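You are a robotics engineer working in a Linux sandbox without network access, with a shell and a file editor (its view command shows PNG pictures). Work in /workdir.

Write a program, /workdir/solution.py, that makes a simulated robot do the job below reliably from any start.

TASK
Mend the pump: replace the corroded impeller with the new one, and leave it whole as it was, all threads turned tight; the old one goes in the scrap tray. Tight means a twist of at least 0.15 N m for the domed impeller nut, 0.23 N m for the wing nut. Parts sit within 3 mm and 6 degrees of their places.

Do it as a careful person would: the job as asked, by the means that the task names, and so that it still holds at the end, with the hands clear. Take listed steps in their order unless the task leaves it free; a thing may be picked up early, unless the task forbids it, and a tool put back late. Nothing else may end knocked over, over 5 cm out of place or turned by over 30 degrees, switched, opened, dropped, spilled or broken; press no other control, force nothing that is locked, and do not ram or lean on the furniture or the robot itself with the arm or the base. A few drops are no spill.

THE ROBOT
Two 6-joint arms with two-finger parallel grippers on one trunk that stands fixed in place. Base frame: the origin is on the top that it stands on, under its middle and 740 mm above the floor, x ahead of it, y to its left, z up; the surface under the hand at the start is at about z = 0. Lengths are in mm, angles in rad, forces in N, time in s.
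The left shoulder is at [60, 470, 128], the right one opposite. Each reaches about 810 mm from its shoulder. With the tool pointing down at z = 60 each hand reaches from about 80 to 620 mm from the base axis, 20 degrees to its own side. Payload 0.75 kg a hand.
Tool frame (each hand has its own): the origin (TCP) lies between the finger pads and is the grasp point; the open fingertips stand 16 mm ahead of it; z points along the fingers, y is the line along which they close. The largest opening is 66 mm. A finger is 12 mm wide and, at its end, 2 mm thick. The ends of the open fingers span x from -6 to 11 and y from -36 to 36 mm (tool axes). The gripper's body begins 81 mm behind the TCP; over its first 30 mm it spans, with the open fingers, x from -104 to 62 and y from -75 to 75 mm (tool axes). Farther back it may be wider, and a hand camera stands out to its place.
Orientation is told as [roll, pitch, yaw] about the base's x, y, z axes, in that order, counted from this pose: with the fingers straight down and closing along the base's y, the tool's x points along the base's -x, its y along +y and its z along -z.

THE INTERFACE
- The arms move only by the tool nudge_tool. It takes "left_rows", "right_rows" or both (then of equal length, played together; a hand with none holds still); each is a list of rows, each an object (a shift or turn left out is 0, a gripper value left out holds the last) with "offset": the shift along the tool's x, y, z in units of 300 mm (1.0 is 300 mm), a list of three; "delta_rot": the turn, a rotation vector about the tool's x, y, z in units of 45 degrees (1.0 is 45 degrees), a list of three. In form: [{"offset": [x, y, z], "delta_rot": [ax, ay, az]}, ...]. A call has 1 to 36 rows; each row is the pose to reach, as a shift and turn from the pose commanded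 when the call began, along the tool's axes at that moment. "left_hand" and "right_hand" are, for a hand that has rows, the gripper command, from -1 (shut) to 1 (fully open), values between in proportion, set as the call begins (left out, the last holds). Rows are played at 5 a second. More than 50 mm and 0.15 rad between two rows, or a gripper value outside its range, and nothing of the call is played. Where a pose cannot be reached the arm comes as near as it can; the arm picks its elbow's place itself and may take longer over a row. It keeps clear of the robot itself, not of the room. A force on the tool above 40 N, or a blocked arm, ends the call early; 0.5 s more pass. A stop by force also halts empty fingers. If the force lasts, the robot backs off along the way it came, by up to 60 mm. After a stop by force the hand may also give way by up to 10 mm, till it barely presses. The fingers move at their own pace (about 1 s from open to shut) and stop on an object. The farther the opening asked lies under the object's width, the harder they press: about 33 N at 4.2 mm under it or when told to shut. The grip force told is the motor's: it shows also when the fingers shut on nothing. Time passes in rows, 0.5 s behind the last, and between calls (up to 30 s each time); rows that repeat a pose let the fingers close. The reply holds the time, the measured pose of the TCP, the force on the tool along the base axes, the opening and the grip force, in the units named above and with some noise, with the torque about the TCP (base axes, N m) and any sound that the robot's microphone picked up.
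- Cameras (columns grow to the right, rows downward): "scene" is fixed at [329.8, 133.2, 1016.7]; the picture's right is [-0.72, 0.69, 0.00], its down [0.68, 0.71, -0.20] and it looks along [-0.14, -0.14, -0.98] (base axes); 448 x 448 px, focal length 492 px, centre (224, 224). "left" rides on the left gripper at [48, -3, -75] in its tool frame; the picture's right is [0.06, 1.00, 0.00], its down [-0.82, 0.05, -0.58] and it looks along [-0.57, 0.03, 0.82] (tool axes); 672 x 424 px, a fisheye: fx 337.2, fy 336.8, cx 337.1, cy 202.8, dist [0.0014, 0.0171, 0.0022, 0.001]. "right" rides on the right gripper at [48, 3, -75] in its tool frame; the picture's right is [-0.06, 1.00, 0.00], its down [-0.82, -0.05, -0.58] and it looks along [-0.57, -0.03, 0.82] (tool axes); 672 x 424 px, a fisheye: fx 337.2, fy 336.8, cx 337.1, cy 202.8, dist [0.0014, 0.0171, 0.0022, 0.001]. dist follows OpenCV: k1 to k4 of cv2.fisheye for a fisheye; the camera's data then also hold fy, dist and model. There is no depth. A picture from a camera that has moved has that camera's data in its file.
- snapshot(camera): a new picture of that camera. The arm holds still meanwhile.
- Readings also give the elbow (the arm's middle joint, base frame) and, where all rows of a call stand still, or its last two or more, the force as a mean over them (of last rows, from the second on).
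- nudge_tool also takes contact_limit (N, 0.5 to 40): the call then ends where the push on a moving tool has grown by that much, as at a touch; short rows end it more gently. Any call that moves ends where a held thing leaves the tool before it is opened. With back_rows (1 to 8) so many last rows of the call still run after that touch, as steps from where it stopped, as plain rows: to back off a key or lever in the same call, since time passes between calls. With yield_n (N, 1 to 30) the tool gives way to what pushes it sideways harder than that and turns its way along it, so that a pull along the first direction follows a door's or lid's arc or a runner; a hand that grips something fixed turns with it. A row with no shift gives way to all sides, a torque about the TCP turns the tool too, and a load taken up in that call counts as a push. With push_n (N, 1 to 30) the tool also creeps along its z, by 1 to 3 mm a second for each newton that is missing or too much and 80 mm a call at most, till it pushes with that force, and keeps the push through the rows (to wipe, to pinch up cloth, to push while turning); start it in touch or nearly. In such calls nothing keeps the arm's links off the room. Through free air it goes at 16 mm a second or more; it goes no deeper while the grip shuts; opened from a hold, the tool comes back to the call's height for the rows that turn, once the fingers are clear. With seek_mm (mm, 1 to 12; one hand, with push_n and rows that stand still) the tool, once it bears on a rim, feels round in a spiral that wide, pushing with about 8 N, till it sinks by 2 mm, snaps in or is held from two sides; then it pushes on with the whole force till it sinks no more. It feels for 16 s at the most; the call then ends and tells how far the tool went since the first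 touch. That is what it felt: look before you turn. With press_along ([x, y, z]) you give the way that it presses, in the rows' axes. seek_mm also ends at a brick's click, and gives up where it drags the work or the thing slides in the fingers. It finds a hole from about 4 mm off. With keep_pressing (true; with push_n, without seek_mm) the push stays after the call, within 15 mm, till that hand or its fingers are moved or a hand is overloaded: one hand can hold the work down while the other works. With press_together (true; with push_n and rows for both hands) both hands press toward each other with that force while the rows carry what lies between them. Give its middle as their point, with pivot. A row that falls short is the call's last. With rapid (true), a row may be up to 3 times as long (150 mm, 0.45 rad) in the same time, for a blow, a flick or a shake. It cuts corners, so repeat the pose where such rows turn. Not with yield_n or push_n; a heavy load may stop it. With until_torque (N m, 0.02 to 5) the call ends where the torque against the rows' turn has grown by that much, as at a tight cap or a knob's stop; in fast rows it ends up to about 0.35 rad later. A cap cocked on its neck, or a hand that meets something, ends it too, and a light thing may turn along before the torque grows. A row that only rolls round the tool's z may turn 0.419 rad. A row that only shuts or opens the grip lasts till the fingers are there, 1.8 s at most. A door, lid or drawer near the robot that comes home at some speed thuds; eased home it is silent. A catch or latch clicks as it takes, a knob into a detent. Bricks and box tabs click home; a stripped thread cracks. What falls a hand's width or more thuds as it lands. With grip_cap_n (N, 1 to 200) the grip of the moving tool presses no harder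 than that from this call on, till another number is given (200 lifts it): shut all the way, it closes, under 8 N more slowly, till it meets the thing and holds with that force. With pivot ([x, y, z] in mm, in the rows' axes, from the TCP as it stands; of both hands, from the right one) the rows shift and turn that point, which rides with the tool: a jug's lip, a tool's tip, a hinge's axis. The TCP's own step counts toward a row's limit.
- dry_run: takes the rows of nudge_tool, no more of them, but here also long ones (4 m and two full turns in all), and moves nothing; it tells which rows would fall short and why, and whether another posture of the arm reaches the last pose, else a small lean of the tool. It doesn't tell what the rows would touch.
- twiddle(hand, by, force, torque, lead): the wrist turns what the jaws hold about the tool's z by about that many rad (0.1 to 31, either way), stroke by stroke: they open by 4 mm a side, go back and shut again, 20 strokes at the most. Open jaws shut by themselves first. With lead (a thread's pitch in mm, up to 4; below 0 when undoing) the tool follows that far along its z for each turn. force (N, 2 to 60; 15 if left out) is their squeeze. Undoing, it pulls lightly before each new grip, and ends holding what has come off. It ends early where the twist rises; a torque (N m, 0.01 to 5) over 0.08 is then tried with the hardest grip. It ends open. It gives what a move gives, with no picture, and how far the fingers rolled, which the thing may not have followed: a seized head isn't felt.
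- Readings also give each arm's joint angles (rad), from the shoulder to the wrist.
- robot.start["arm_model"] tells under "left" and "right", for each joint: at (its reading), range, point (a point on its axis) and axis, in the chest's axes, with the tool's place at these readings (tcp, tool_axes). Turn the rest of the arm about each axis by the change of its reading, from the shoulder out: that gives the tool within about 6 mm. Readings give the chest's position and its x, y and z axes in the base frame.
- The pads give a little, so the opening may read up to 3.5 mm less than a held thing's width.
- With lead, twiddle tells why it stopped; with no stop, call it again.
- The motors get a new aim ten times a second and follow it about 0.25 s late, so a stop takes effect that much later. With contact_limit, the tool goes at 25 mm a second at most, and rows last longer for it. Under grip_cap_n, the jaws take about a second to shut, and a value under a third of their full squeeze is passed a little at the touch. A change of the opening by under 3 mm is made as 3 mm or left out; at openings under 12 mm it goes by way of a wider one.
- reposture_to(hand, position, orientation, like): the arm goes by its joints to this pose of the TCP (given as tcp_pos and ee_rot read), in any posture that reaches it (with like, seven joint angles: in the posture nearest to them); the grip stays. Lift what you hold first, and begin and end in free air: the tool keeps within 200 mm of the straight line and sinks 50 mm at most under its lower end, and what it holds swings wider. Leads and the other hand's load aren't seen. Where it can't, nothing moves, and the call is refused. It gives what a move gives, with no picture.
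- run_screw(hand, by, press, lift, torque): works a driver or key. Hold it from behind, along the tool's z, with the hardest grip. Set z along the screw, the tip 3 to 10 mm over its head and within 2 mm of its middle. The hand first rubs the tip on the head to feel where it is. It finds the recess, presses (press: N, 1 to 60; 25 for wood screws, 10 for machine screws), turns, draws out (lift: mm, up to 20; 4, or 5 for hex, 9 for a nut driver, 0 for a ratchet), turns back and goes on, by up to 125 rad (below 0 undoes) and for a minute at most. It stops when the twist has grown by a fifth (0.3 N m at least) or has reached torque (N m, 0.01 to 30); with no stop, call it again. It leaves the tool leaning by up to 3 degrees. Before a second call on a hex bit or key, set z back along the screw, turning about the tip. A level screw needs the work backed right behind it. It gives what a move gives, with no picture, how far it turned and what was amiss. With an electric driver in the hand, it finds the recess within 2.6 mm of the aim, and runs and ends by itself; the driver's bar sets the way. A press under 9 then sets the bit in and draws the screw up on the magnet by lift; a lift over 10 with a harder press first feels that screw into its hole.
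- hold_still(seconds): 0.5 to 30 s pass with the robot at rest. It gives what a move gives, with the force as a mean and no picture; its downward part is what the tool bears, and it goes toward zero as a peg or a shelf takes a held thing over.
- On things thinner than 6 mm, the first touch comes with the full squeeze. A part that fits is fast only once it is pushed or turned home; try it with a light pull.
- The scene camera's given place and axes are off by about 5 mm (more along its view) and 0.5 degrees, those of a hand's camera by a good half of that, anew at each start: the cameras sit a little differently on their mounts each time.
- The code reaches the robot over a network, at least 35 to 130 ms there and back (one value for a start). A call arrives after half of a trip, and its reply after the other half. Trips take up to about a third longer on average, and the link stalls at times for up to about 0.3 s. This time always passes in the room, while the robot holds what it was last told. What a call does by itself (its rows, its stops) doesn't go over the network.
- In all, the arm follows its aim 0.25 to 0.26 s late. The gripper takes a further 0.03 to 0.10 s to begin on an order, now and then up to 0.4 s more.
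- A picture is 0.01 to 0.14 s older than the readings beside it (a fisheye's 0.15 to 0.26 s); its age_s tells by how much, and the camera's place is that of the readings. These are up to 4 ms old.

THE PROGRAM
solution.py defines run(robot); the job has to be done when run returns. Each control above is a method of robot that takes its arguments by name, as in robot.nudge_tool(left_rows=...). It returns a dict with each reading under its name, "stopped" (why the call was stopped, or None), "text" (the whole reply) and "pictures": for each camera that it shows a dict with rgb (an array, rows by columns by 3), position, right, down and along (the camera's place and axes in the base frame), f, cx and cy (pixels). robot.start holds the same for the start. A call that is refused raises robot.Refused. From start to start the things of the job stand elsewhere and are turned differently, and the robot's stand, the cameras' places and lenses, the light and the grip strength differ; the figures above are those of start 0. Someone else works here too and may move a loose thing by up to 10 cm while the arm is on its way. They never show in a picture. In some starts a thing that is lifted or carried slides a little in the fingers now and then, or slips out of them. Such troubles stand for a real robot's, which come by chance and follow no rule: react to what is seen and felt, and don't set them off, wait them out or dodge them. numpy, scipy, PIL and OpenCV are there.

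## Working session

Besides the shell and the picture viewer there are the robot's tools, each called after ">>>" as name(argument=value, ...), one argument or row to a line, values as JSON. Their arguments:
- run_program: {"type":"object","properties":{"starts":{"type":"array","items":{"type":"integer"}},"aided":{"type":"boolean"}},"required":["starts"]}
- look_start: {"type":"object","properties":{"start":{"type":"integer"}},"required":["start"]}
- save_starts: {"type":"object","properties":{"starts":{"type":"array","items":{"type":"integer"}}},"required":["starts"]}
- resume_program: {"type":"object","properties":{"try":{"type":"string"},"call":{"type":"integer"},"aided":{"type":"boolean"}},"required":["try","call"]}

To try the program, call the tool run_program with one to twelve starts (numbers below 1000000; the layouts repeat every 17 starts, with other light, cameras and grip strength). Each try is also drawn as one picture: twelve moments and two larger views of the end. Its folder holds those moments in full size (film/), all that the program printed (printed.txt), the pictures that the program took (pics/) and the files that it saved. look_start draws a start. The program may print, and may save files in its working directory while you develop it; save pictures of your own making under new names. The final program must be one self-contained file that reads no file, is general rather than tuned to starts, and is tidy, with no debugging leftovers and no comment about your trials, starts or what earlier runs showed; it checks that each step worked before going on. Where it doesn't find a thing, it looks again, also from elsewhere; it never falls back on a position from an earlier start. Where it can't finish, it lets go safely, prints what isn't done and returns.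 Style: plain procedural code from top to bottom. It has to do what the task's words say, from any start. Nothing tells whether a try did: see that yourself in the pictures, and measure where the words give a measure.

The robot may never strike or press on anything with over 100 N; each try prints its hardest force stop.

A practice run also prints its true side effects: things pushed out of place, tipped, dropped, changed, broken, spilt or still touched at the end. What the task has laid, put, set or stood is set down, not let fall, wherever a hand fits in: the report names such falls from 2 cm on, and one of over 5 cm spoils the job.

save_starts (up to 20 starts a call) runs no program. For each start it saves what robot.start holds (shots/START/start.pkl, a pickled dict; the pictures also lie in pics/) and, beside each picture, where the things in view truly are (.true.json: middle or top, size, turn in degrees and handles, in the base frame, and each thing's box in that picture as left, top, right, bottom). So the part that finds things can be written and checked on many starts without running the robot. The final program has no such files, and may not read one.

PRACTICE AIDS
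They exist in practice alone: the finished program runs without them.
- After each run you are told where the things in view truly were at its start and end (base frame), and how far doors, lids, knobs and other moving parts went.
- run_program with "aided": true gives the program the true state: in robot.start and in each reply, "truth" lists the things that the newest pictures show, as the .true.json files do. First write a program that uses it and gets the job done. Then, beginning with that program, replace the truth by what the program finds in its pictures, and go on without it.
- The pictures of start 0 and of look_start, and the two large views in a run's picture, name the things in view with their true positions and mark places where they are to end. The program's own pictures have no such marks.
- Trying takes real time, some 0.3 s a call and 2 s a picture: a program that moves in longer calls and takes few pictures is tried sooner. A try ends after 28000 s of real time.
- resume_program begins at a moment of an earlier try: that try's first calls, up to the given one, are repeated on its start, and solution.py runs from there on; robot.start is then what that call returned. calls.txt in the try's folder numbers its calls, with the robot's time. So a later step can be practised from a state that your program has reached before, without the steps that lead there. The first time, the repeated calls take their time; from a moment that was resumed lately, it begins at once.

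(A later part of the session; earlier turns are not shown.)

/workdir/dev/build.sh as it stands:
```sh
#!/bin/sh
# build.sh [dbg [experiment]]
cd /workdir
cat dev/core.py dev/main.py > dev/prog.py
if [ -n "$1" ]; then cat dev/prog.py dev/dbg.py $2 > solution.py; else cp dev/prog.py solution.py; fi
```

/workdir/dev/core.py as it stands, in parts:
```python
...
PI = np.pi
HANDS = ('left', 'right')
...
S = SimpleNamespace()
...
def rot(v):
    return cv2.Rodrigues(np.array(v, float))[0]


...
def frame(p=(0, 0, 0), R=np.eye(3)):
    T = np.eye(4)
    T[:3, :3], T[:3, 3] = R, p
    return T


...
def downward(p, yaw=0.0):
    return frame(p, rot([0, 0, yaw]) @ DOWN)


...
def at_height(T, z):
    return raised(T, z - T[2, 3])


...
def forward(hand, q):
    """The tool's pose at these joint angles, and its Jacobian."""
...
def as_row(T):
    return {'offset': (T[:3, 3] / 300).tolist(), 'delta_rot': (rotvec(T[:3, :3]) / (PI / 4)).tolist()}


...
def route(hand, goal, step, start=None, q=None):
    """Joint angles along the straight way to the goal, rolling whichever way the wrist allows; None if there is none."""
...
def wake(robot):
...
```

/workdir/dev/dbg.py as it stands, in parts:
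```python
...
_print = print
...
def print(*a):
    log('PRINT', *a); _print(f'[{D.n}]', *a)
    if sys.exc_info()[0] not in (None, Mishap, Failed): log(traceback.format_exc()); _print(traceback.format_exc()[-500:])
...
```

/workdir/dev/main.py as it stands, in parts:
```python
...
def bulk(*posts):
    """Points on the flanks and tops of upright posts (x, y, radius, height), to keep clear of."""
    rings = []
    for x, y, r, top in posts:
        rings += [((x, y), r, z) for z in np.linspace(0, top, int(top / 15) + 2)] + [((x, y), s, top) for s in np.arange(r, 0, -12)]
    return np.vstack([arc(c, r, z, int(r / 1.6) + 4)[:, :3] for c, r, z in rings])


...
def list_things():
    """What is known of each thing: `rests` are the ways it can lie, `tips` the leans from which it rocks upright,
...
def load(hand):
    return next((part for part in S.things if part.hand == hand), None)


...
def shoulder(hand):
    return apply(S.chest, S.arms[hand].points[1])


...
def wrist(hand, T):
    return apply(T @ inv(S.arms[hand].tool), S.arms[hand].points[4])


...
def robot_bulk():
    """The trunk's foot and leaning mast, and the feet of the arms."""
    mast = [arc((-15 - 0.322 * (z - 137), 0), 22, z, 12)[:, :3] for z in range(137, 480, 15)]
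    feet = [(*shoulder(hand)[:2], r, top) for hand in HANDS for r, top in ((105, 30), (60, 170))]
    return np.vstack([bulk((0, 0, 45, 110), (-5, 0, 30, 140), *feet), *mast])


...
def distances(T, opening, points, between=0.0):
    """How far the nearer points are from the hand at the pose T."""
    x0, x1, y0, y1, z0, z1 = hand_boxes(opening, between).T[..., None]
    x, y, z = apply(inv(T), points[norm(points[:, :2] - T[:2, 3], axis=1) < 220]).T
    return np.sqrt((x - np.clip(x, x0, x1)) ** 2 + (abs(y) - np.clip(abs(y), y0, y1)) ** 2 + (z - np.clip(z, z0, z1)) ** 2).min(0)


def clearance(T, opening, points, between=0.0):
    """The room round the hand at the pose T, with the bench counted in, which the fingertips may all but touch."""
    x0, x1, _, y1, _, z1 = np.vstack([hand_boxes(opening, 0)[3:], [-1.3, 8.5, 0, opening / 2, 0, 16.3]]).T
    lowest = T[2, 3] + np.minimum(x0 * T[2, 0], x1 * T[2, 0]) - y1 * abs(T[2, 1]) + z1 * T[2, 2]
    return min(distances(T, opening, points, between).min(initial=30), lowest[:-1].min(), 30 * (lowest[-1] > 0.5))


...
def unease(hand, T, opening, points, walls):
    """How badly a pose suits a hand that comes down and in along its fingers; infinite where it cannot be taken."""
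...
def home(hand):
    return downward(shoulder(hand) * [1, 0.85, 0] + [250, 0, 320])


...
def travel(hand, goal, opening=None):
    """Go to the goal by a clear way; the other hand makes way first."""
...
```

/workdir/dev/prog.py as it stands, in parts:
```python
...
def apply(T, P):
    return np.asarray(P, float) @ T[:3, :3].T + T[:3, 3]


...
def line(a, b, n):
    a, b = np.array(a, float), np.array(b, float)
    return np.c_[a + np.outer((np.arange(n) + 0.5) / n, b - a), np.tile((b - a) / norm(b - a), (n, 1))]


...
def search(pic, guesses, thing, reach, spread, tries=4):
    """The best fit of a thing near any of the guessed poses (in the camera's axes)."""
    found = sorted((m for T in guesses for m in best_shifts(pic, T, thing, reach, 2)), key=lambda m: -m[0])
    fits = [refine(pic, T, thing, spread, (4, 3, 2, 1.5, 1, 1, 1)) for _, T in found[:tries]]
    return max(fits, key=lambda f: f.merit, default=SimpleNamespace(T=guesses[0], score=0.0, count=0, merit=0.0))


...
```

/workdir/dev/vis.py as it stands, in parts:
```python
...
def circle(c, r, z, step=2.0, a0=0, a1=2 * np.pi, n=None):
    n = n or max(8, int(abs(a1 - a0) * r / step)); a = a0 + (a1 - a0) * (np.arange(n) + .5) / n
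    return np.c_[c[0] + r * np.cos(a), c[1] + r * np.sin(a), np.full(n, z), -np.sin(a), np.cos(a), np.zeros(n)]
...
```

```bash
cd /workdir/dev; cp core.py core_105.py; cp main.py main_105.py
cat > x60.py <<'E'

def run(robot):
    wake(robot); list_things(); S.robot_bulk = robot_bulk()
    for hand in HANDS: travel(hand, home(hand))
    dice = np.random.default_rng(1); out = []
    for k in range(700):
        hand = HANDS[k % 2]; arm = S.arms[hand]; side = np.sign(shoulder(hand)[1])
        for _ in range(200):
            a, r = dice.uniform(-1.9, 0.9) * side, dice.uniform(110, 260)
            T = downward(shoulder(hand) * [1, 1, 0] + [r * np.cos(a), r * np.sin(a), dice.uniform(18, 90)], dice.uniform(-PI, PI)) @ frame(R=rot([0, dice.uniform(-1, 1) * dice.choice([0, 0.5, 1]), 0]))
            if clearance(T, 42, S.robot_bulk) < 2 or not np.isfinite(unease(hand, T, 42, S.robot_bulk, np.zeros((0, 3)))): continue
            up = route(hand, at_height(T, 230), 200)
            down = up and route(hand, T, 40, at_height(T, 230), up[-1])
            if down: break
        else: continue
        path = (up[::-1][::max(1, len(up) // 6)][::-1] + down)
        back = inv(forward(hand, arm.aim)[0])
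        try: r = S.robot.dry_run(**{hand + '_rows': [as_row(back @ forward(hand, q)[0]) for q in path]})
        except Exception as e: r = {'text': 'refused ' + str(e)}
        out.append((hand, path, r['text']))
        if k < 12: _print(k, len(path), r['text'][:400])
    pickle.dump((out, {k: v for k, v in vars(S).items() if k not in ('robot', 'now')}), open('dry.pkl', 'wb'))
E
./build.sh dbg dev/x60.py
```

```text
(no output)
```

>>> run_program(
  starts=[449],
  aided=true,
)

```text
start 449: the program ran to its end; ended at 83 s after 702 calls; force stops 0; side effects: none; picture: runs/106_start449/film.png
truly, at the start (base frame, mm): new impeller middle [123.0, -147.0, 10.0], turned 71.0 degrees; blue pump casing middle [171.0, 70.0, 125.0], turned -90.0 degrees; domed impeller nut middle [160.0, 70.0, 136.0], turned -90.0 degrees; wing nut middle [160.0, 128.0, 138.0], turned -90.0 degrees; wing nut middle [160.0, 12.0, 138.0], turned -90.0 degrees; corroded impeller middle [160.0, 70.0, 117.0], turned -90.0 degrees; scrap top [308.0, -256.0, 4.0], turned -70.0 degrees; pump leaflet middle [394.0, 83.0, 133.0], turned -84.0 degrees; scrap tray middle [308.0, -256.0, 16.0], turned -70.0 degrees
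truly, at the end (base frame, mm): new impeller middle [123.0, -147.0, 10.0], turned 71.0 degrees; blue pump casing middle [171.0, 70.0, 125.0], turned -90.0 degrees; domed impeller nut middle [160.0, 70.0, 136.0], turned -90.0 degrees; wing nut middle [160.0, 128.0, 138.0], turned -90.0 degrees; wing nut middle [160.0, 12.0, 138.0], turned -90.0 degrees; corroded impeller middle [160.0, 70.0, 117.0], turned -90.0 degrees; scrap top [308.0, -256.0, 4.0], turned -70.0 degrees; scrap tray middle [308.0, -256.0, 16.0], turned -70.0 degrees; pump leaflet middle [394.0, 83.0, 133.0], turned -84.0 degrees
0 10 every row is in reach
1 13 right hand would fall short: row 12, 13 (row 12: the arm would meet the robot's body; short by 22.0 mm and 0.0 rad; no clear posture reaches the last pose from here)
2 11 every row is in reach
3 11 right hand would fall short: row 5, 6, 7, 8, 9, 10, 11 (row 5: joint 6 at its end (1 is at the shoulder); short by 13.0 mm and 1.239 rad; another posture of the arm reaches the last pose)
4 10 every row is in reach
5 13 every row is in reach
6 12 every row is in reach
7 12 every row is in reach
8 12 left hand would fall short: row 6, 7, 8, 9, 10, 11, 12 (row 6: joint 6 at its end (1 is at the shoulder); short by 14.0 mm and 1.292 rad; another posture of the arm reaches the last pose)
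9 11 every row is in reach
10 15 every row is in reach
11 13 every row is in reach
```

```bash
cd /workdir/dev; cat > s96.py <<'E'
from o2 import *
import re
out,st=pickle.load(open('/workdir/runs/106_start449/dry.pkl','rb')); vars(S).update(st)
print({h:(shoulder(h), apply(S.chest,S.arms[h].points)) for h in HANDS})
good,bad=[],[]
for hand,path,text in out:
    if 'every row' in text: good+= [(hand,q) for q in path[-3:]]
    elif "robot's body" in text.split(';')[0]:
        k=int(re.search(r'\(row (\d+)',text).group(1)); bad.append((hand,path[k-1],float(re.search(r'short by ([\d.]+)',text).group(1)),k,len(path)))
        good+=[(hand,q) for q in path[max(k-3,0):k-1]]
print(len(out),len(good),len(bad))
pickle.dump((good,bad),open('/tmp/gb.pkl','wb'))
def pts(hand,r,top): return bulk((*shoulder(hand)[:2],r,top))
def feat(hand,q):
    T=forward(hand,q)[0]; w=wrist(hand,T)-shoulder(hand)
    return [norm(w[:2]),w[2],norm(w),q[2],clearance(T,66,pts(hand,60,170)),distances(T,66,pts(hand,1,170)).min(initial=300)]
G=np.array([feat(h,q) for h,q in good]); B=np.array([feat(h,q)+[s] for h,q,s,_,_ in bad])
np.set_printoptions(precision=1,suppress=True,linewidth=200,threshold=100000)
print('good pct\n',np.percentile(G,[0,1,5,25,50,75,95,99,100],axis=0)); print('bad pct\n',np.percentile(B,[0,1,5,25,50,75,95,99,100],axis=0))
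E
python s96.py
```

```text
{'left': (array([ 59.81, 470.02, 128.  ]), array([[ 59.81, 470.02,  80.  ],
       [ 59.81, 470.02, 128.  ],
       [131.06, 346.25, 398.5 ],
       [225.23, 182.39, 463.9 ],
       [272.36, 100.51, 496.6 ],
       [271.26, 102.41, 391.8 ]])), 'right': (array([  60.19, -469.98,  128.  ]), array([[  60.19, -469.98,   80.  ],
       [  60.19, -469.98,  128.  ],
       [ 125.14, -357.05,  404.8 ],
       [ 220.08, -192.01,  465.8 ],
       [ 267.54, -109.39,  496.3 ],
       [ 266.14, -111.29,  391.6 ]]))}
700 1795 89
good pct
 [[ 97.1  18.  142.2   1.9   1.4  59.3]
 [128.9  55.6 175.4   2.1  10.   68.8]
 [141.2  87.3 203.9   2.2  20.9  77.9]
 [181.3 125.3 241.7   2.3  30.  104. ]
 [213.2 154.1 268.5   2.4  30.  137.3]
 [246.6 185.3 294.5   2.5  30.  300. ]
 [301.  223.5 334.2   2.7  30.  300. ]
 [332.8 229.2 362.1   2.8  30.  300. ]
 [350.8 234.2 390.7   2.9  30.  300. ]]
bad pct
 [[110.5  46.6 149.    2.4   2.2  59.3   4. ]
 [122.9  53.  152.6   2.5   2.5  60.9   4. ]
 [134.9  72.1 166.7   2.5   5.4  63.5   4. ]
 [147.  105.5 193.4   2.6  12.2  70.9  11. ]
 [156.3 125.9 204.6   2.6  16.3  75.2  18. ]
 [168.5 142.4 214.7   2.7  24.1  83.1  27. ]
 [217.5 156.5 243.7   2.8  30.   93.   36.6]
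 [241.5 166.7 255.9   2.8  30.  127.5  40. ]
 [250.8 166.9 266.4   2.8  30.  300.   40. ]]
```

```bash
cd /workdir/dev; cat > s97.py <<'E'
from o2 import *
from scipy.optimize import minimize
out,st=pickle.load(open('/workdir/runs/106_start449/dry.pkl','rb')); vars(S).update(st)
good,bad=pickle.load(open('/tmp/gb.pkl','rb'))
np.set_printoptions(precision=1,suppress=True,linewidth=200)
Ts=[(h,forward(h,q)[0],q) for h,q in good]+[(h,forward(h,q)[0],q) for h,q,*_ in bad]; y=np.r_[np.zeros(len(good)),np.ones(len(bad))]
C=np.array([apply(inv(T),shoulder(h)) for h,T,q in Ts])
im=np.full((700,1400,3),255,np.uint8)
for c,b in sorted(zip(C.tolist(),y),key=lambda a:a[1]):
    col=(0,0,255) if b else (180,160,120)
    if -170<c[2]<-40: cv2.circle(im,(int(350+c[0]*1.3),int(350-c[1]*1.3)),3,col,-1)
    cv2.circle(im,(int(750+np.hypot(c[0],c[1])*2),int(200-c[2]*1.5)),2,col,-1)
cv2.line(im,(0,350),(700,350),0); cv2.line(im,(350,0),(350,700),0); cv2.line(im,(750,200),(1400,200),0); cv2.line(im,(750,0),(750,700),0)
cv2.imwrite('/tmp/m.png',im)
W=np.array([norm(wrist(h,T)-shoulder(h)) for h,T,q in Ts])
for lim in (190,200,210,220,230,240,250,270): print(lim,'bad caught',(W[y==1]<lim).mean().round(2),'good lost',(W[y==0]<lim).mean().round(2))
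for (h,T,q),c,b,w in zip(Ts,C,y,W):
    if b and (np.hypot(*c[:2])>175): print(h,c,q*57.3,w.round(),T[:3,3])
E
python s97.py
```

```text
190 bad caught 0.21 good lost 0.02
200 bad caught 0.39 good lost 0.04
210 bad caught 0.61 good lost 0.07
220 bad caught 0.82 good lost 0.1
230 bad caught 0.88 good lost 0.17
240 bad caught 0.93 good lost 0.24
250 bad caught 0.97 good lost 0.33
270 bad caught 1.0 good lost 0.52
left [-85.5 155.1 -93.3] [ 50.2 -15.3 151.4 -11.4  50.3 131.4] 207.0 [189.5 361.8  20.7]
```

View /tmp/m.png

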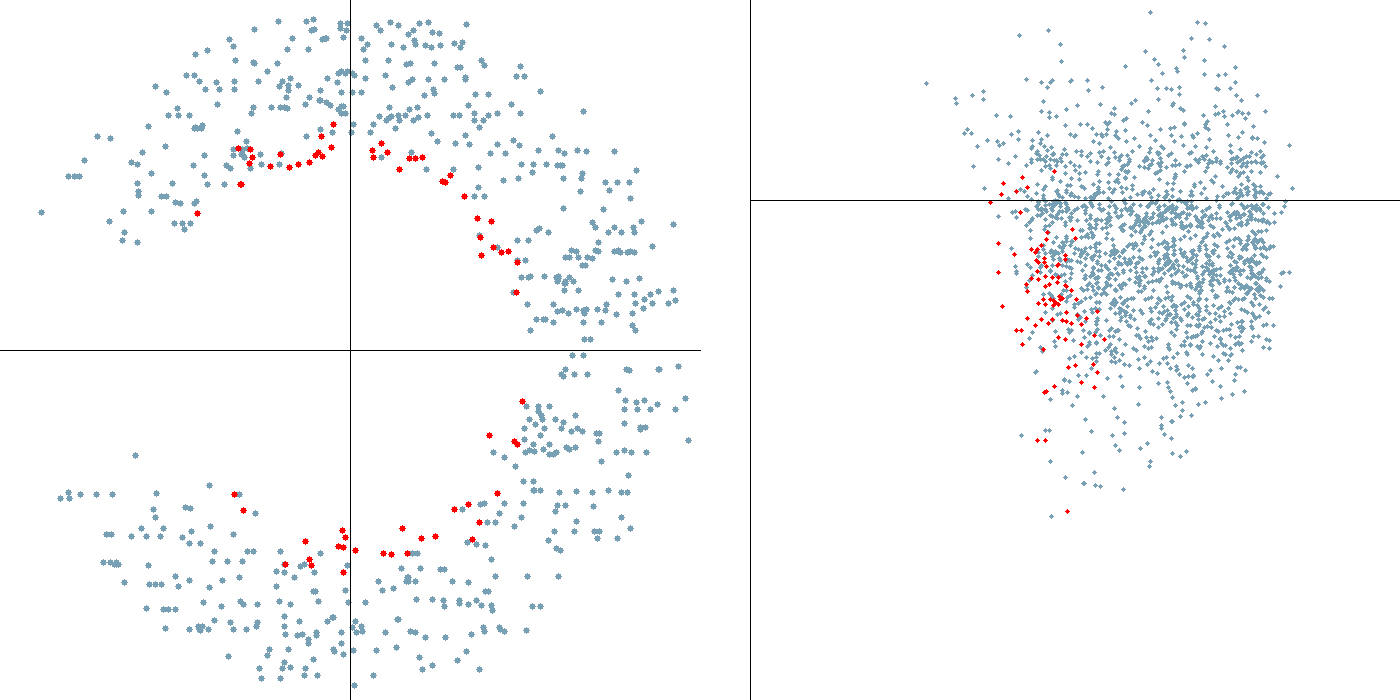

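```bash
cd /workdir/dev; wc -l core.py main.py; cat main.py | sed -n 1,420p
```

```text
  688 core.py
 1319 main.py
 2007 total
TRAY = shape([loop(corners(-75, 75, -65, 65), z, 18) for z in (0, 32)] + [loop(corners(-72, 72, -62, 62), z, 18) for z in (4, 32)],
             [prism(corners(*c), 0, 32) for c in ((-75, 75, -65, -62), (-75, 75, 62, 65), (-75, -72, -65, 65), (72, 75, -65, 65))]
             + [prism(corners(-75, 75, -65, 65), -3, 4)], middle=(0, 0, 16))
OPEN_PUMP = MOTOR.solids + FLANGE.solids + SHAFT.solids + moved_solids(frame([0, 0, 107]), IMPELLER.solids)
MARK = np.array([(x, y, 29.8) for x in (-1, 0, 1) for y in (-40, -37, -34)])
PITCH = 1.25
THREAD = 12 * PI
STUD_TOP = 138.0
PAD = 13.5


def bulk(*posts):
    """Points on the flanks and tops of upright posts (x, y, radius, height), to keep clear of."""
    rings = []
    for x, y, r, top in posts:
        rings += [((x, y), r, z) for z in np.linspace(0, top, int(top / 15) + 2)] + [((x, y), s, top) for s in np.arange(r, 0, -12)]
    return np.vstack([arc(c, r, z, int(r / 1.6) + 4)[:, :3] for c, r, z in rings])


def grid(x0, x1, y0, y1, step=10):
    x, y = np.mgrid[x0:x1:step, y0:y1:step]
    return np.dstack([x, y, 0 * x]).astype(float)


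MOTOR_BULK = np.vstack([bulk((0, 0, 46, 97), (0, -48, 21, 73), *[(*c, 7, 12) for c in BOLTS]), lozenge(96)[::3, :3], lozenge(85)[::3, :3],
                        grid(-66, 67, -61, 62, 11).reshape(-1, 3) + [0, 0, 6]]
                       + [line((x, 0, 96), (x, 0, STUD_TOP + 3), 8)[:, :3] for x in (-STUD - 4, 0, STUD + 4)])


def grasp(pinch, ahead=0.0, yaw=0.0, tilt=0.0, deep=0.0):
    """The tool's pose in the frame of a part that it pinches so high above its foot, so far ahead along the tool's x and so much deeper than its pads."""
    return frame([0, 0, pinch], rot([0, 0, yaw]) @ DOWN @ rot([0, tilt, 0])) @ frame([-ahead, 0, deep - PAD])


def holds(pinch, ahead, width, yaws, tilts, cost=0.0, deep=0.0):
    return [SimpleNamespace(T=grasp(pinch, ahead, yaw, tilt, deep), width=width, leeway=2.5, cost=cost + abs(tilt)) for yaw in yaws for tilt in tilts]


def list_things():
    """What is known of each thing: `rests` are the ways it can lie, `tips` the leans from which it rocks upright,
    `period` is the turn after which it looks alike and `faint` the least score of a good fit."""
    def thing(name, seat=None, mounted=True, rests=(frame(),), tips=(0.2,), faint=0.45, **kind):
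        return SimpleNamespace(name=name, seat=seat, mounted=mounted, rests=rests, tips=tips, faint=faint,
                               T=None, hand=None, held=None, lost=False, tried=[], left=0.0, turn=0.0, **kind)
    any_way, along, across, rolls = np.arange(24) * PI / 12, (0, PI), (-PI / 2, PI / 2), (0, -0.2, 0.2, -0.38, 0.38)
    slight, steep, all_round = (0, -0.2, 0.2, -0.36, 0.36), (-0.5, 0.5, -0.65, 0.65, -0.76, 0.76, -0.89), np.arange(-21, 21) * 0.15
    wing = dict(shape=WING_NUT, colour='brass', area=330, bulk=bulk((0, 0, 17, 22)), room=42, period=PI, threaded=True, pinch=5.5, width=15.7, opening=42,
                holds=holds(5.5, 0, 15.7, along, [0]) + holds(7, 3, 15.7, along, all_round, 3)
                + holds(16, 3, 33, np.add.outer(across, rolls).ravel(), all_round, 5, 2.6) + holds(15, 3, 33, across, all_round, 7, -1),
                rests=[frame(R=rot([a, 0, 0]) @ rot([0, 0, b])) for a, b in [(0, 0)] + [(PI / 2, b) for b in rolls] + [(2.1, 0), (PI, 0)]], tips=(0.15, 0.3, 0.45))
    impeller = dict(shape=IMPELLER, area=2200, bulk=bulk((0, 0, 28, 10), (0, 0, 11, 20)), room=48, period=PI / 3, threaded=False, pinch=17.0, opening=42,
                    holds=holds(17, 3, 22.3, any_way[1::2], slight + steep) + holds(17, 3, 22.3, any_way[::2], slight + steep, 0.7)
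                    + holds(5, 3, 55, any_way[::2], PI + np.array(slight + steep), 3),
                    rests=[frame(), frame(R=DOWN)])
    S.wings = [thing('wing nut', (x, 0, 127), **wing) for x, _ in STUDS]
    S.casing = thing('casing', (0, 0, 96), shape=CASING, colour='blue', area=8000, room=82, period=PI, threaded=False,
                     bulk=bulk((0, 0, 44, 29), (0, 0, 18, 57), (0, 55, 12, 25), *[(*c, 12, 31) for c in STUDS]), pinch=37.5, opening=55,
                     holds=holds(37.5, 2.5, 35.3, across, slight[:3]) + holds(37.5, 2.5, 35.3, along, slight[:3], 0.5) + holds(44, 3, 35.3, any_way[::2], slight + steep, 3))
    S.dome = thing('domed nut', (0, 0, 127), shape=DOMED_NUT, colour='steel', area=380, bulk=bulk((0, 0, 10, 19)), room=42, period=0.1,
                   threaded=True, pinch=6.3, width=18.6, opening=35, faint=0.38, tips=(0.15, 0.3, 0.45),
                   holds=holds(6.3, 0, 18.6, any_way, [0]) + holds(7.5, 3, 18.6, any_way[::2], all_round, 3, 1.0),
                   rests=[frame(R=rot([a, 0, 0])) for a in (0, PI / 2, PI)])
    S.old = thing('corroded impeller', (0, 0, 107), colour='green', faint=0.33, **impeller)
    S.new = thing('new impeller', (0, 0, 107), False, colour='brass', faint=0.4, tips=(0.3, 0.7, 1.0, 1.15, 1.27), **impeller)
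    S.tray = thing('scrap tray', None, False, shape=TRAY, colour='red', area=17000, room=110, period=PI,
                   bulk=np.vstack([TRAY.edges[:, :3], bulk((0, 0, 50, 4))]))
    S.things = [*S.wings, S.casing, S.dome, S.old, S.new, S.tray]
    S.clutter, S.wood, S.scenes, S.main = np.zeros((0, 3)), {}, [], None


def load(hand):
    return next((part for part in S.things if part.hand == hand), None)


def seat(part, above=0.0):
    return pump_pose() @ frame(np.add(part.seat, [0, 0, above]))


def off_axis(p):
    return norm(p[:2] - pump_pose()[:2, 3])


def where(part):
    """A thing's pose: in a hand, on the pump (a nut has `left` radians to go to its seat) or where it was last seen."""
    if part.hand:
        return tool(part.hand) @ part.held
    return swung(seat(part, np.clip(part.left, 0, THREAD) * PITCH / (2 * PI)), part.turn) if part.mounted else part.T


def pump_shape():
    """The pump as it now stands."""
    pieces = [(MOTOR, frame())]
    if S.casing.mounted:
        pieces += [(CASING, frame(S.casing.seat))] + [(WING_HUB, inv(pump_pose()) @ where(nut)) for nut in S.wings if nut.mounted]
    else:
        pieces += [(FLANGE, frame())] + [(SHAFT, frame())] * (not S.old.mounted and not S.new.mounted)
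    return joined(*pieces)


# ---------------------------------------------------------------- seeing

def look_up(pic, image, P):
    """The image's values where the picture shows the points P, and which of them it shows."""
    C = apply(inv(pic.pose), P)
    uv = project(pic, C)
    shown = in_picture(pic, uv) & (C[:, 2] > 0) & ~hidden(C, np.zeros(3), pic.blocks)
    u, v = np.where(shown[:, None], uv, 0).round().astype(int).T
    return image[v, u], shown


def tints(pic):
    """Red over green, green over blue, and brightness, as logarithms."""
    if pic.tints is None:
        red, green, blue = cv2.split(np.log(cv2.GaussianBlur(pic.rgb.astype(np.float32), (0, 0), 1.2) + 6))
        pic.tints = np.dstack([red - green, green - blue, green])
    return pic.tints


def learn_wood(pics):
    """The bench's tint in each camera, from which all colours are counted."""
    for camera in {pic.hand for pic in pics}:
        samples = [look_up(pic, tints(pic), grid(40, 280, -380, 380).reshape(-1, 3)) for pic in pics if pic.hand == camera]
        S.wood[camera] = np.median(np.vstack([values[shown] for values, shown in samples]), 0)


def coloured(pic, colour):
    red, yellow, light = cv2.split(tints(pic) - S.wood[pic.hand])
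    masks = {'blue': red + yellow < -0.6, 'red': (red > 0.1) & (red - yellow > 0.3), 'brass': (yellow > 0.22) & (red < 0.35) | (pic.rgb[..., 0] > 250),
             'green': (red < -0.16) & (yellow > -0.2), 'grey': (red + yellow < -0.14) & (red + yellow > -0.6)}
    masks['steel'] = masks['grey'] & (light > -0.55)
    return (masks[colour] if colour in masks else ~np.any([*masks.values(), light < -1.4], 0)).astype(np.uint8)


def blobs(pic, mask, area, z):
    """Where the mask's patches of about this area lie, if they are at the height z."""
    v, u = np.mgrid[0:mask.shape[0]:4, 0:mask.shape[1]:4]
    ground = apply(inv(pic.pose), on_level(pic, np.c_[u.ravel(), v.ravel()] + 1.5, 0))
    mask = mask * cv2.resize(np.uint8(~hidden(ground, np.zeros(3), pic.blocks).reshape(u.shape)), mask.shape[::-1], interpolation=cv2.INTER_NEAREST)
    _, _, stats, middles = cv2.connectedComponentsWithStats(cv2.morphologyEx(mask, cv2.MORPH_CLOSE, np.ones((3, 3))))
    P = on_level(pic, middles, z)
    size = stats[:, 4] * (norm(P - pic.pose[:3, 3], axis=1) / pic.f[0]) ** 2 / area
    return P[(size > 0.3) & (size < 2.2) & (stats[:, 4] > 40) & (np.abs(P[:, 0] - 150) < 400) & (np.abs(P[:, 1]) < 560)]


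def fit_near(pic, thing, poses, reach, spread, tries=4):
    """The best fit of a shape near any of these poses, with its own pose in the base frame."""
    fit = search(pic, [inv(pic.pose) @ T for T in poses], thing, reach, spread, tries)
    fit.pose = pic.pose @ fit.T
    return fit


def middle(thing):
    return apply(where(thing), thing.shape.middle)


def settled(T, thing):
    """The pose T, tipped about the thing's middle into the way that it lies on a flat top, unless it leans on something."""
    if thing is S.dome and abs(T[2, 2]) < 0.98:
        T = T @ upright([0, 0, 0], np.arctan2(-T[2, 0], T[2, 1]))
    ups = [a * rest[2, :3] for rest in thing.rests for a in ([1, 1, 1], [-1, -1, 1])]
    tip = np.cross(max(ups, key=lambda up: up @ T[2, :3]), T[2, :3])
    return T @ twist(np.r_[0, 0, 0, tip], thing.shape.middle) if norm(tip) < 0.12 or in_the_open(thing, T) else T


def in_the_open(thing, T):
    """Whether a thing at T has nothing near it to lean on."""
    return not S.main or cKDTree(obstacles(thing)[:, :2]).query(apply(T, thing.bulk)[:, :2])[0].min() > 8


def lying_at(thing, p, step):
    """All ways in which a thing can lie with its middle at the point p."""
    poses = [swung(rest, a) for rest in thing.rests for a in np.arange(0, thing.period if abs(rest[2, 2]) > 0.9 else 2 * PI, step)]
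    return [frame(p - apply(T, thing.shape.middle)) @ T for T in poses]


def propped(thing):
    """The ways in which an impeller that is over the pump can lean on the shaft with its back."""
    if thing.shape is not IMPELLER or off_axis(middle(thing)) > 45:
        return []
    return [pump_pose() @ upright([0, 0, 0], a) @ frame([22, 0, 127.5], rot([0, 0.97, 0])) @ upright(-thing.shape.middle, b)
            for b in np.arange(0, thing.period, 0.21) for a in np.arange(36) * PI / 18]


def see_pump(pic, hints=()):
    """Fit the pump in a hand's picture and learn from it how that arm and the pump stand to each other."""
    own, blocks = 14 * HANDS.index(pic.hand), pic.blocks
    S.P[own:own + 8, own:own + 8] += 6e-4 ** 2 * np.eye(8)
    thing, slack = pump_shape(), np.array([0.5, 0.5, 0.4, 0.003, 0.003, 0.003])
    expect = lambda x: inv(camera_pose(pic, x)) @ pump_pose(x)
    T, H = foresee(expect, thing.middle)
    spread = H @ S.P @ H.T + np.diag(np.square(2 * slack))
    doubt = np.sqrt(np.diag(spread))
    reach = int(np.clip(3 * doubt[:3].max() * pic.f[0] / norm(apply(T, thing.middle)), 12, 70))
    draws = S.dice.multivariate_normal(np.zeros(6), spread, int(np.clip(2000 * doubt[3:].max() - 20, 0, 90)))
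    fit = search(pic, [T, *hints] + [T @ twist(x, thing.middle) for x in draws], thing, reach, spread, 2 + len(draws) // 10)
    miss = untwist(inv(T) @ fit.T, thing.middle)
    if fit.score < 0.45 + 0.001 * len(draws) or fit.count < 60 or miss @ np.linalg.solve(spread, miss) > 40:
        return False
    learn(expect, fit, thing.middle, slack)
    place_camera(pic)
    pic.blocks = blocks
    return True


def marked_side(pics, T):
    """The casing's pose T or its half turn, whichever has the yellow mark in the right place."""
    yellow = []
    poses = T, T @ upright([0, 0, 0], PI)
    for pose in poses:
        samples = [look_up(pic, tints(pic)[..., 1], apply(pose, MARK)) for pic in pics]
        yellow.append(max([values[shown].mean() for values, shown in samples if shown.any()], default=-0.1))
    return poses[np.argmax(yellow)]


def keyed_side(pic, T):
    """Of the six poses in which the impeller's vanes look alike, the one that puts the keyway where the picture has it."""
    poses = [T @ upright([0, 0, 0], k * PI / 3) for k in range(6 if lean(T) < 0.7 else 1)]
    scores = [refine(pic, inv(pic.pose) @ pose, KEYWAY, [0.2] * 3 + [0.005] * 3, (1, 1)).score for pose in poses]
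    return poses[np.argmax(scores)] if max(scores) > scores[0] + 0.1 else T


def fit_pump_at(pic, p):
    """The best fit of the pump near the point p, with the camera's own place and tilt still in doubt."""
    thing, spread = pump_shape(), [15, 15, 15, 0.1, 0.1, 0.1]
    fit = fit_near(pic, thing, [upright([*p[:2], 0], a) for a in np.arange(0, PI, 0.2)], 30, spread)
    for size in (1, 0.6, 0.4):
        draws = S.dice.normal(0, size, (40, 6)) * [0, 0, 18, 0.07, 0.07, 0.05]
        poses = [fit.pose @ upright([0, 0, 0], k * PI) @ twist(x, thing.middle) for k, x in enumerate(draws)]
        fit = max(fit, fit_near(pic, thing, poses, 16, spread, 5), key=lambda f: f.merit)
    return fit


def find_pump(pics):
    """Find the pump in the hands' pictures; whether both hands have seen it."""
    fits = sorted(((fit_pump_at(pic, p), pic) for pic in pics for p in blobs(pic, coloured(pic, 'blue'), 10000, 105)), key=lambda f: -f[0].merit)
    if not fits or fits[0][0].score < 0.48:
        return False
    S.x[28:31] = *apply(fits[0][0].pose, [0, 0, 110])[:2], heading(fits[0][0].pose)
    seen = [pic for fit, pic in fits if see_pump(pic, [fit.T @ upright([0, 0, 0], PI * round((heading(fit.pose) - S.x[30]) / PI))])]
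    for pic in pics:
        place_camera(pic)
    S.x[30] = heading(marked_side(seen, seat(S.casing)))
    return {pic.hand for pic in seen} == set(HANDS)


def shows(pic, colour, P):
    """The share of the points P that have this colour, of those that the picture shows; and those that have not."""
    has, shown = look_up(pic, coloured(pic, colour), P)
    return (has[shown].sum() + 1) / (shown.sum() + 1), P[shown & (has == 0)]


def contrast(pic, thing, T):
    """How much more of the thing's colour the picture has inside its outline at T than in a ring round it."""
    centre = apply(T, thing.shape.middle)
    spokes = apply(T, thing.shape.edges[::3, :3]) - centre
    ring = arc(O, 1.25 * norm(spokes, axis=1).max(), 0, 30)[:, :3] @ np.linalg.svd([centre - pic.pose[:3, 3]])[2][::-1]
    colour = 'grey' if thing is S.dome else thing.colour
    return shows(pic, colour, centre + 0.7 * spokes)[0] - shows(pic, colour, centre + ring)[0]


def without_others(pic, thing):
    """The picture with the known parts blocked out that might be taken for this thing."""
    view = SimpleNamespace(**vars(pic))
    for other in (*S.wings, S.dome, S.old, S.new):
        alike = other.colour == thing.colour or not other.mounted
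        if alike and other is not thing and not other.lost and not other.hand and where(other) is not None:
            fit = fit_near(pic, other.shape, [where(other)], 15, [4, 4, 3, 0.02, 0.02, 0.1], 1)
            T, margin = (fit.T, 1.0) if fit.score > other.faint and fit.count > 90 else (inv(pic.pose) @ where(other), 4.0)
            view.blocks = view.blocks + [solid(apply(T, other.shape.edges[::3, :3]), margin)]
    return view


def impossible(pic, thing, T):
    """Whether a thing at T would be sunk in the bench, or is in truth the pump's own steel or seal, which look much like the parts."""
    p = np.r_[apply(inv(pump_pose()) @ T, thing.shape.middle), 1]
    rim = on_level(pic, project(pic, apply(inv(pic.pose) @ T, arc(O, 27.5, 0, 24)[:, :3])), 97)
    seal = thing.shape is IMPELLER and T[2, 2] < 0 and np.mean([33 < off_axis(point) < 44 for point in rim]) > 0.6
    return underside(thing, T) < -9 or seal or thing is S.dome and any((planes @ p).max() < 6 for planes in OPEN_PUMP)


def fit_coloured(pic, thing, poses, reach, spread, tries):
    """The best fit of a thing near these poses, scored by its colour too."""
    fit = fit_near(pic, thing.shape, poses, reach, spread, tries)
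    bonus = min(0.3 * (contrast(pic, thing, fit.pose) - 0.6), 0.08) - impossible(pic, thing, fit.pose)
    fit.score, fit.merit = fit.score + bonus, fit.merit + bonus * fit.count
    return fit


def fit_loose(pic, thing, poses, reach, shift, any_lean):
    """Fit a loose thing near these poses, leaving out what the pump hides; with `any_lean`, however it may lean on its neighbours."""
    view = SimpleNamespace(**vars(pic))
    if off_axis(poses[0][:3, 3]) > 12:
        view.blocks = pic.blocks + moved_solids(inv(pic.pose) @ pump_pose(), pump_shape().solids)
    fits = [fit_coloured(view, thing, list(same_rest), reach, [shift, shift, 3, 0.025, 0.025, 0.1], 5)
            for _, same_rest in groupby(poses, lambda T: T[2, :3].round(2).tolist())]
    flat = fit = max(fits, key=lambda f: f.merit)
    for size in (0.25, 0.5, 0.25, 0.12) if any_lean and not in_the_open(thing, fit.pose) else ():
        draws = S.dice.normal(0, 1, (max(80, len(poses)), 6)) * [2, 2, 4, size, size, size]
        poses = [poses[k % len(poses)] @ twist(x, thing.shape.middle) for k, x in enumerate(draws)]
        fit = max(fit, fit_coloured(view, thing, poses, reach, [5, 5, 5, 0.2, 0.2, 0.2], 10), key=lambda f: f.merit)
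        poses = [fit.pose]
    return fit if fit.merit > 1.2 * flat.merit + 2 else flat


def ruled_out(thing, p):
    """Whether the thing has twice been sought at the point p in vain."""
    return sum(norm(p[:2] - q[:2]) < 20 for q in thing.tried) > 1


def find(thing, pics, near=None, within=np.inf):
    """Find a thing on the bench or on top of the pump by its colour and outline, so far at most from the point `near`."""
    barred = cKDTree(np.vstack([S.clutter[S.clutter[:, 2] > 90], S.robot_bulk[S.robot_bulk[:, 2] < 40]])[:, :2])
    best, most = None, -np.inf
    for pic in pics:
        pic = without_others(pic, thing)
        for top in (0,) if thing.T is None else (0, 100, 112, 126):
            for p in blobs(pic, coloured(pic, thing.colour), thing.area, top + thing.shape.middle[2]):
                away = 0 if near is None else norm(p[:2] - near[:2])
                possible = off_axis(p) < 70 if top else off_axis(p) > thing.room and barred.query(p[:2])[0] > 9
                if possible and away < within and not ruled_out(thing, p):
                    fit = fit_loose(pic, thing, lying_at(thing, p, 0.22), int(0.3 * thing.room), 8, False)
                    if fit.score > thing.faint - 0.08 and fit.count > 40 and fit.merit - 0.05 * away > most:
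                        best, most = fit, fit.merit - 0.05 * away
    if best:
        thing.T = settled(best.pose, thing)
    return best is not None


def see_loose(pic, thing, wide=False):
    """Fit a thing near where it is thought to lie; with `wide`, whichever way it lies."""
    pic = without_others(pic, thing)
    fit = fit_loose(pic, thing, [thing.T], 24, 4, False)
    if wide:
        other = fit_loose(pic, thing, lying_at(thing, middle(thing), 0.18) + propped(thing), 52, 4, True)
        fit = other if other.merit > fit.merit + 5 or fit.score < thing.faint else fit
    if fit.score < thing.faint or fit.count < 50:
        return False
    thing.T = settled(keyed_side(pic, fit.pose) if thing is S.new else fit.pose, thing)
    if wide and thing is S.casing:
        thing.T = marked_side([pic], thing.T)
    return True


def look(hand):
    """A picture from a hand, which also shows anew how its load sits in the fingers."""
    pic, part = snapshot(hand), load(hand)
    if part:
        slides = [twist(np.array([0, 0, dz, 0, a, 0]), np.array([3, 0, PAD])) for dz in (0, 4, 10) for a in (-0.3, -0.12, 0, 0.12, 0.3)]
        turns = [upright([0, 0, 0], a * PI / 18) for a in (-2, -1, 1, 2, 3)] * (part is S.new)
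        others = [slide @ part.held for slide in slides] + [part.held @ turn for turn in turns]
        fits = [fit_near(pic, part.shape, [pic.tool @ part.held], 12, [2, 2, 2, 0.02, 0.02, 0.06], 2),
                fit_near(pic, part.shape, [pic.tool @ held for held in others], 30, [4, 4, 4, 0.1, 0.1, 0.1], 5)]
        for fit in sorted(fits, key=lambda f: -f.merit - 8 * (f is fits[0])):
            held = inv(pic.tool) @ fit.pose
            if fit.score > part.faint and abs(held[1, 2]) < 0.1 and abs(apply(held, [0, 0, part.pinch])[1]) < 2.5:
                part.held = inv(pic.tool) @ keyed_side(pic, fit.pose) if part is S.new else held
                break
        pic.blocks += moved_solids(inv(pic.mount) @ part.held, part.shape.solids)
    return pic


# ---------------------------------------------------------------- room to move

def shoulder(hand):
    return apply(S.chest, S.arms[hand].points[1])


def bearing(hand, p):
    d = p[:2] - shoulder(hand)[:2]
    return np.arctan2(d[1], d[0])


def wrist(hand, T):
    return apply(T @ inv(S.arms[hand].tool), S.arms[hand].points[4])


def posture(hand, T):
    """How much of the arm's length a pose of the tool takes, and how far it bends the wrist."""
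    arm = S.arms[hand]
    upper, fore = norm(arm.points[2] - arm.points[1]), norm(arm.points[4] - arm.points[2])
    d = wrist(hand, T) - shoulder(hand)
    slope = np.arcsin(d[2] / norm(d)) - np.arccos(np.clip((fore ** 2 + d @ d - upper ** 2) / (2 * fore * norm(d)), -1, 1))
    return norm(d) / (upper + fore), np.arccos(np.r_[d[:2] / norm(d[:2]) * np.cos(slope), np.sin(slope)] @ T[:3, 2])


def robot_bulk():
    """The trunk's foot and leaning mast, and the feet of the arms."""
    mast = [arc((-15 - 0.322 * (z - 137), 0), 22, z, 12)[:, :3] for z in range(137, 480, 15)]
    feet = [(*shoulder(hand)[:2], r, top) for hand in HANDS for r, top in ((105, 30), (60, 170))]
    return np.vstack([bulk((0, 0, 45, 110), (-5, 0, 30, 140), *feet), *mast])


def map_bench(pics):
    """Note what else stands on the bench: where no picture shows it bare.
    The wider a thing's foot, the taller it is taken to be, with a sloping front and steep sides."""
    cells = grid(-300, 560, -520, 521)
    taken = np.ones(cells.shape[:2], bool)
    for pic in pics:
        bare, shown = look_up(pic, cv2.erode(coloured(pic, 'bare'), np.ones((5, 5))), cells.reshape(-1, 3))
        taken &= ~(shown & (bare > 0)).reshape(taken.shape)
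    S.clutter = np.zeros((0, 3))
    taken &= cKDTree(obstacles()[:, :2]).query(cells[..., :2])[0] > 22
    taken = cv2.morphologyEx(cv2.morphologyEx(np.uint8(taken), cv2.MORPH_OPEN, np.ones((3, 3))), cv2.MORPH_CLOSE, np.ones((7, 7)))
    cells[..., 2] = np.minimum(15 + 19 * distance_transform_edt(taken, (1, 3)), 270)
    S.clutter = cells[taken > 0]


def obstacles(*leave_out, pump=True):
    placed = [apply(where(thing), thing.bulk) for thing in S.things
              if thing not in leave_out and not thing.hand and not thing.lost and (pump or not thing.mounted)]
    return np.vstack([S.robot_bulk, S.clutter, *placed] + ([apply(pump_pose(), MOTOR_BULK)] if pump else []))


def hand_boxes(opening, between):
    """The hand as boxes (x, y either way and z, each from and to); the fingers leave a gap of `between`."""
    side, inner = opening / 2, max(between / 2, 0)
    return np.array([[-4.5, 10.3, inner, side + 6, 8, 16.3], [-8.5, 12.5, inner, side + 10.5, -3, 8], [-17, 18, inner, side + 20, -28, -3],
                     [-24, 21, 0, side + 31, -78, -28], [-30, 32, 0, 76, -100, -78],
                     [-118, -30, 0, 28, -140, -88], [32, 64, 0, 10, -100, -70], [-35, 35, 0, 35, -230, -100]])
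```

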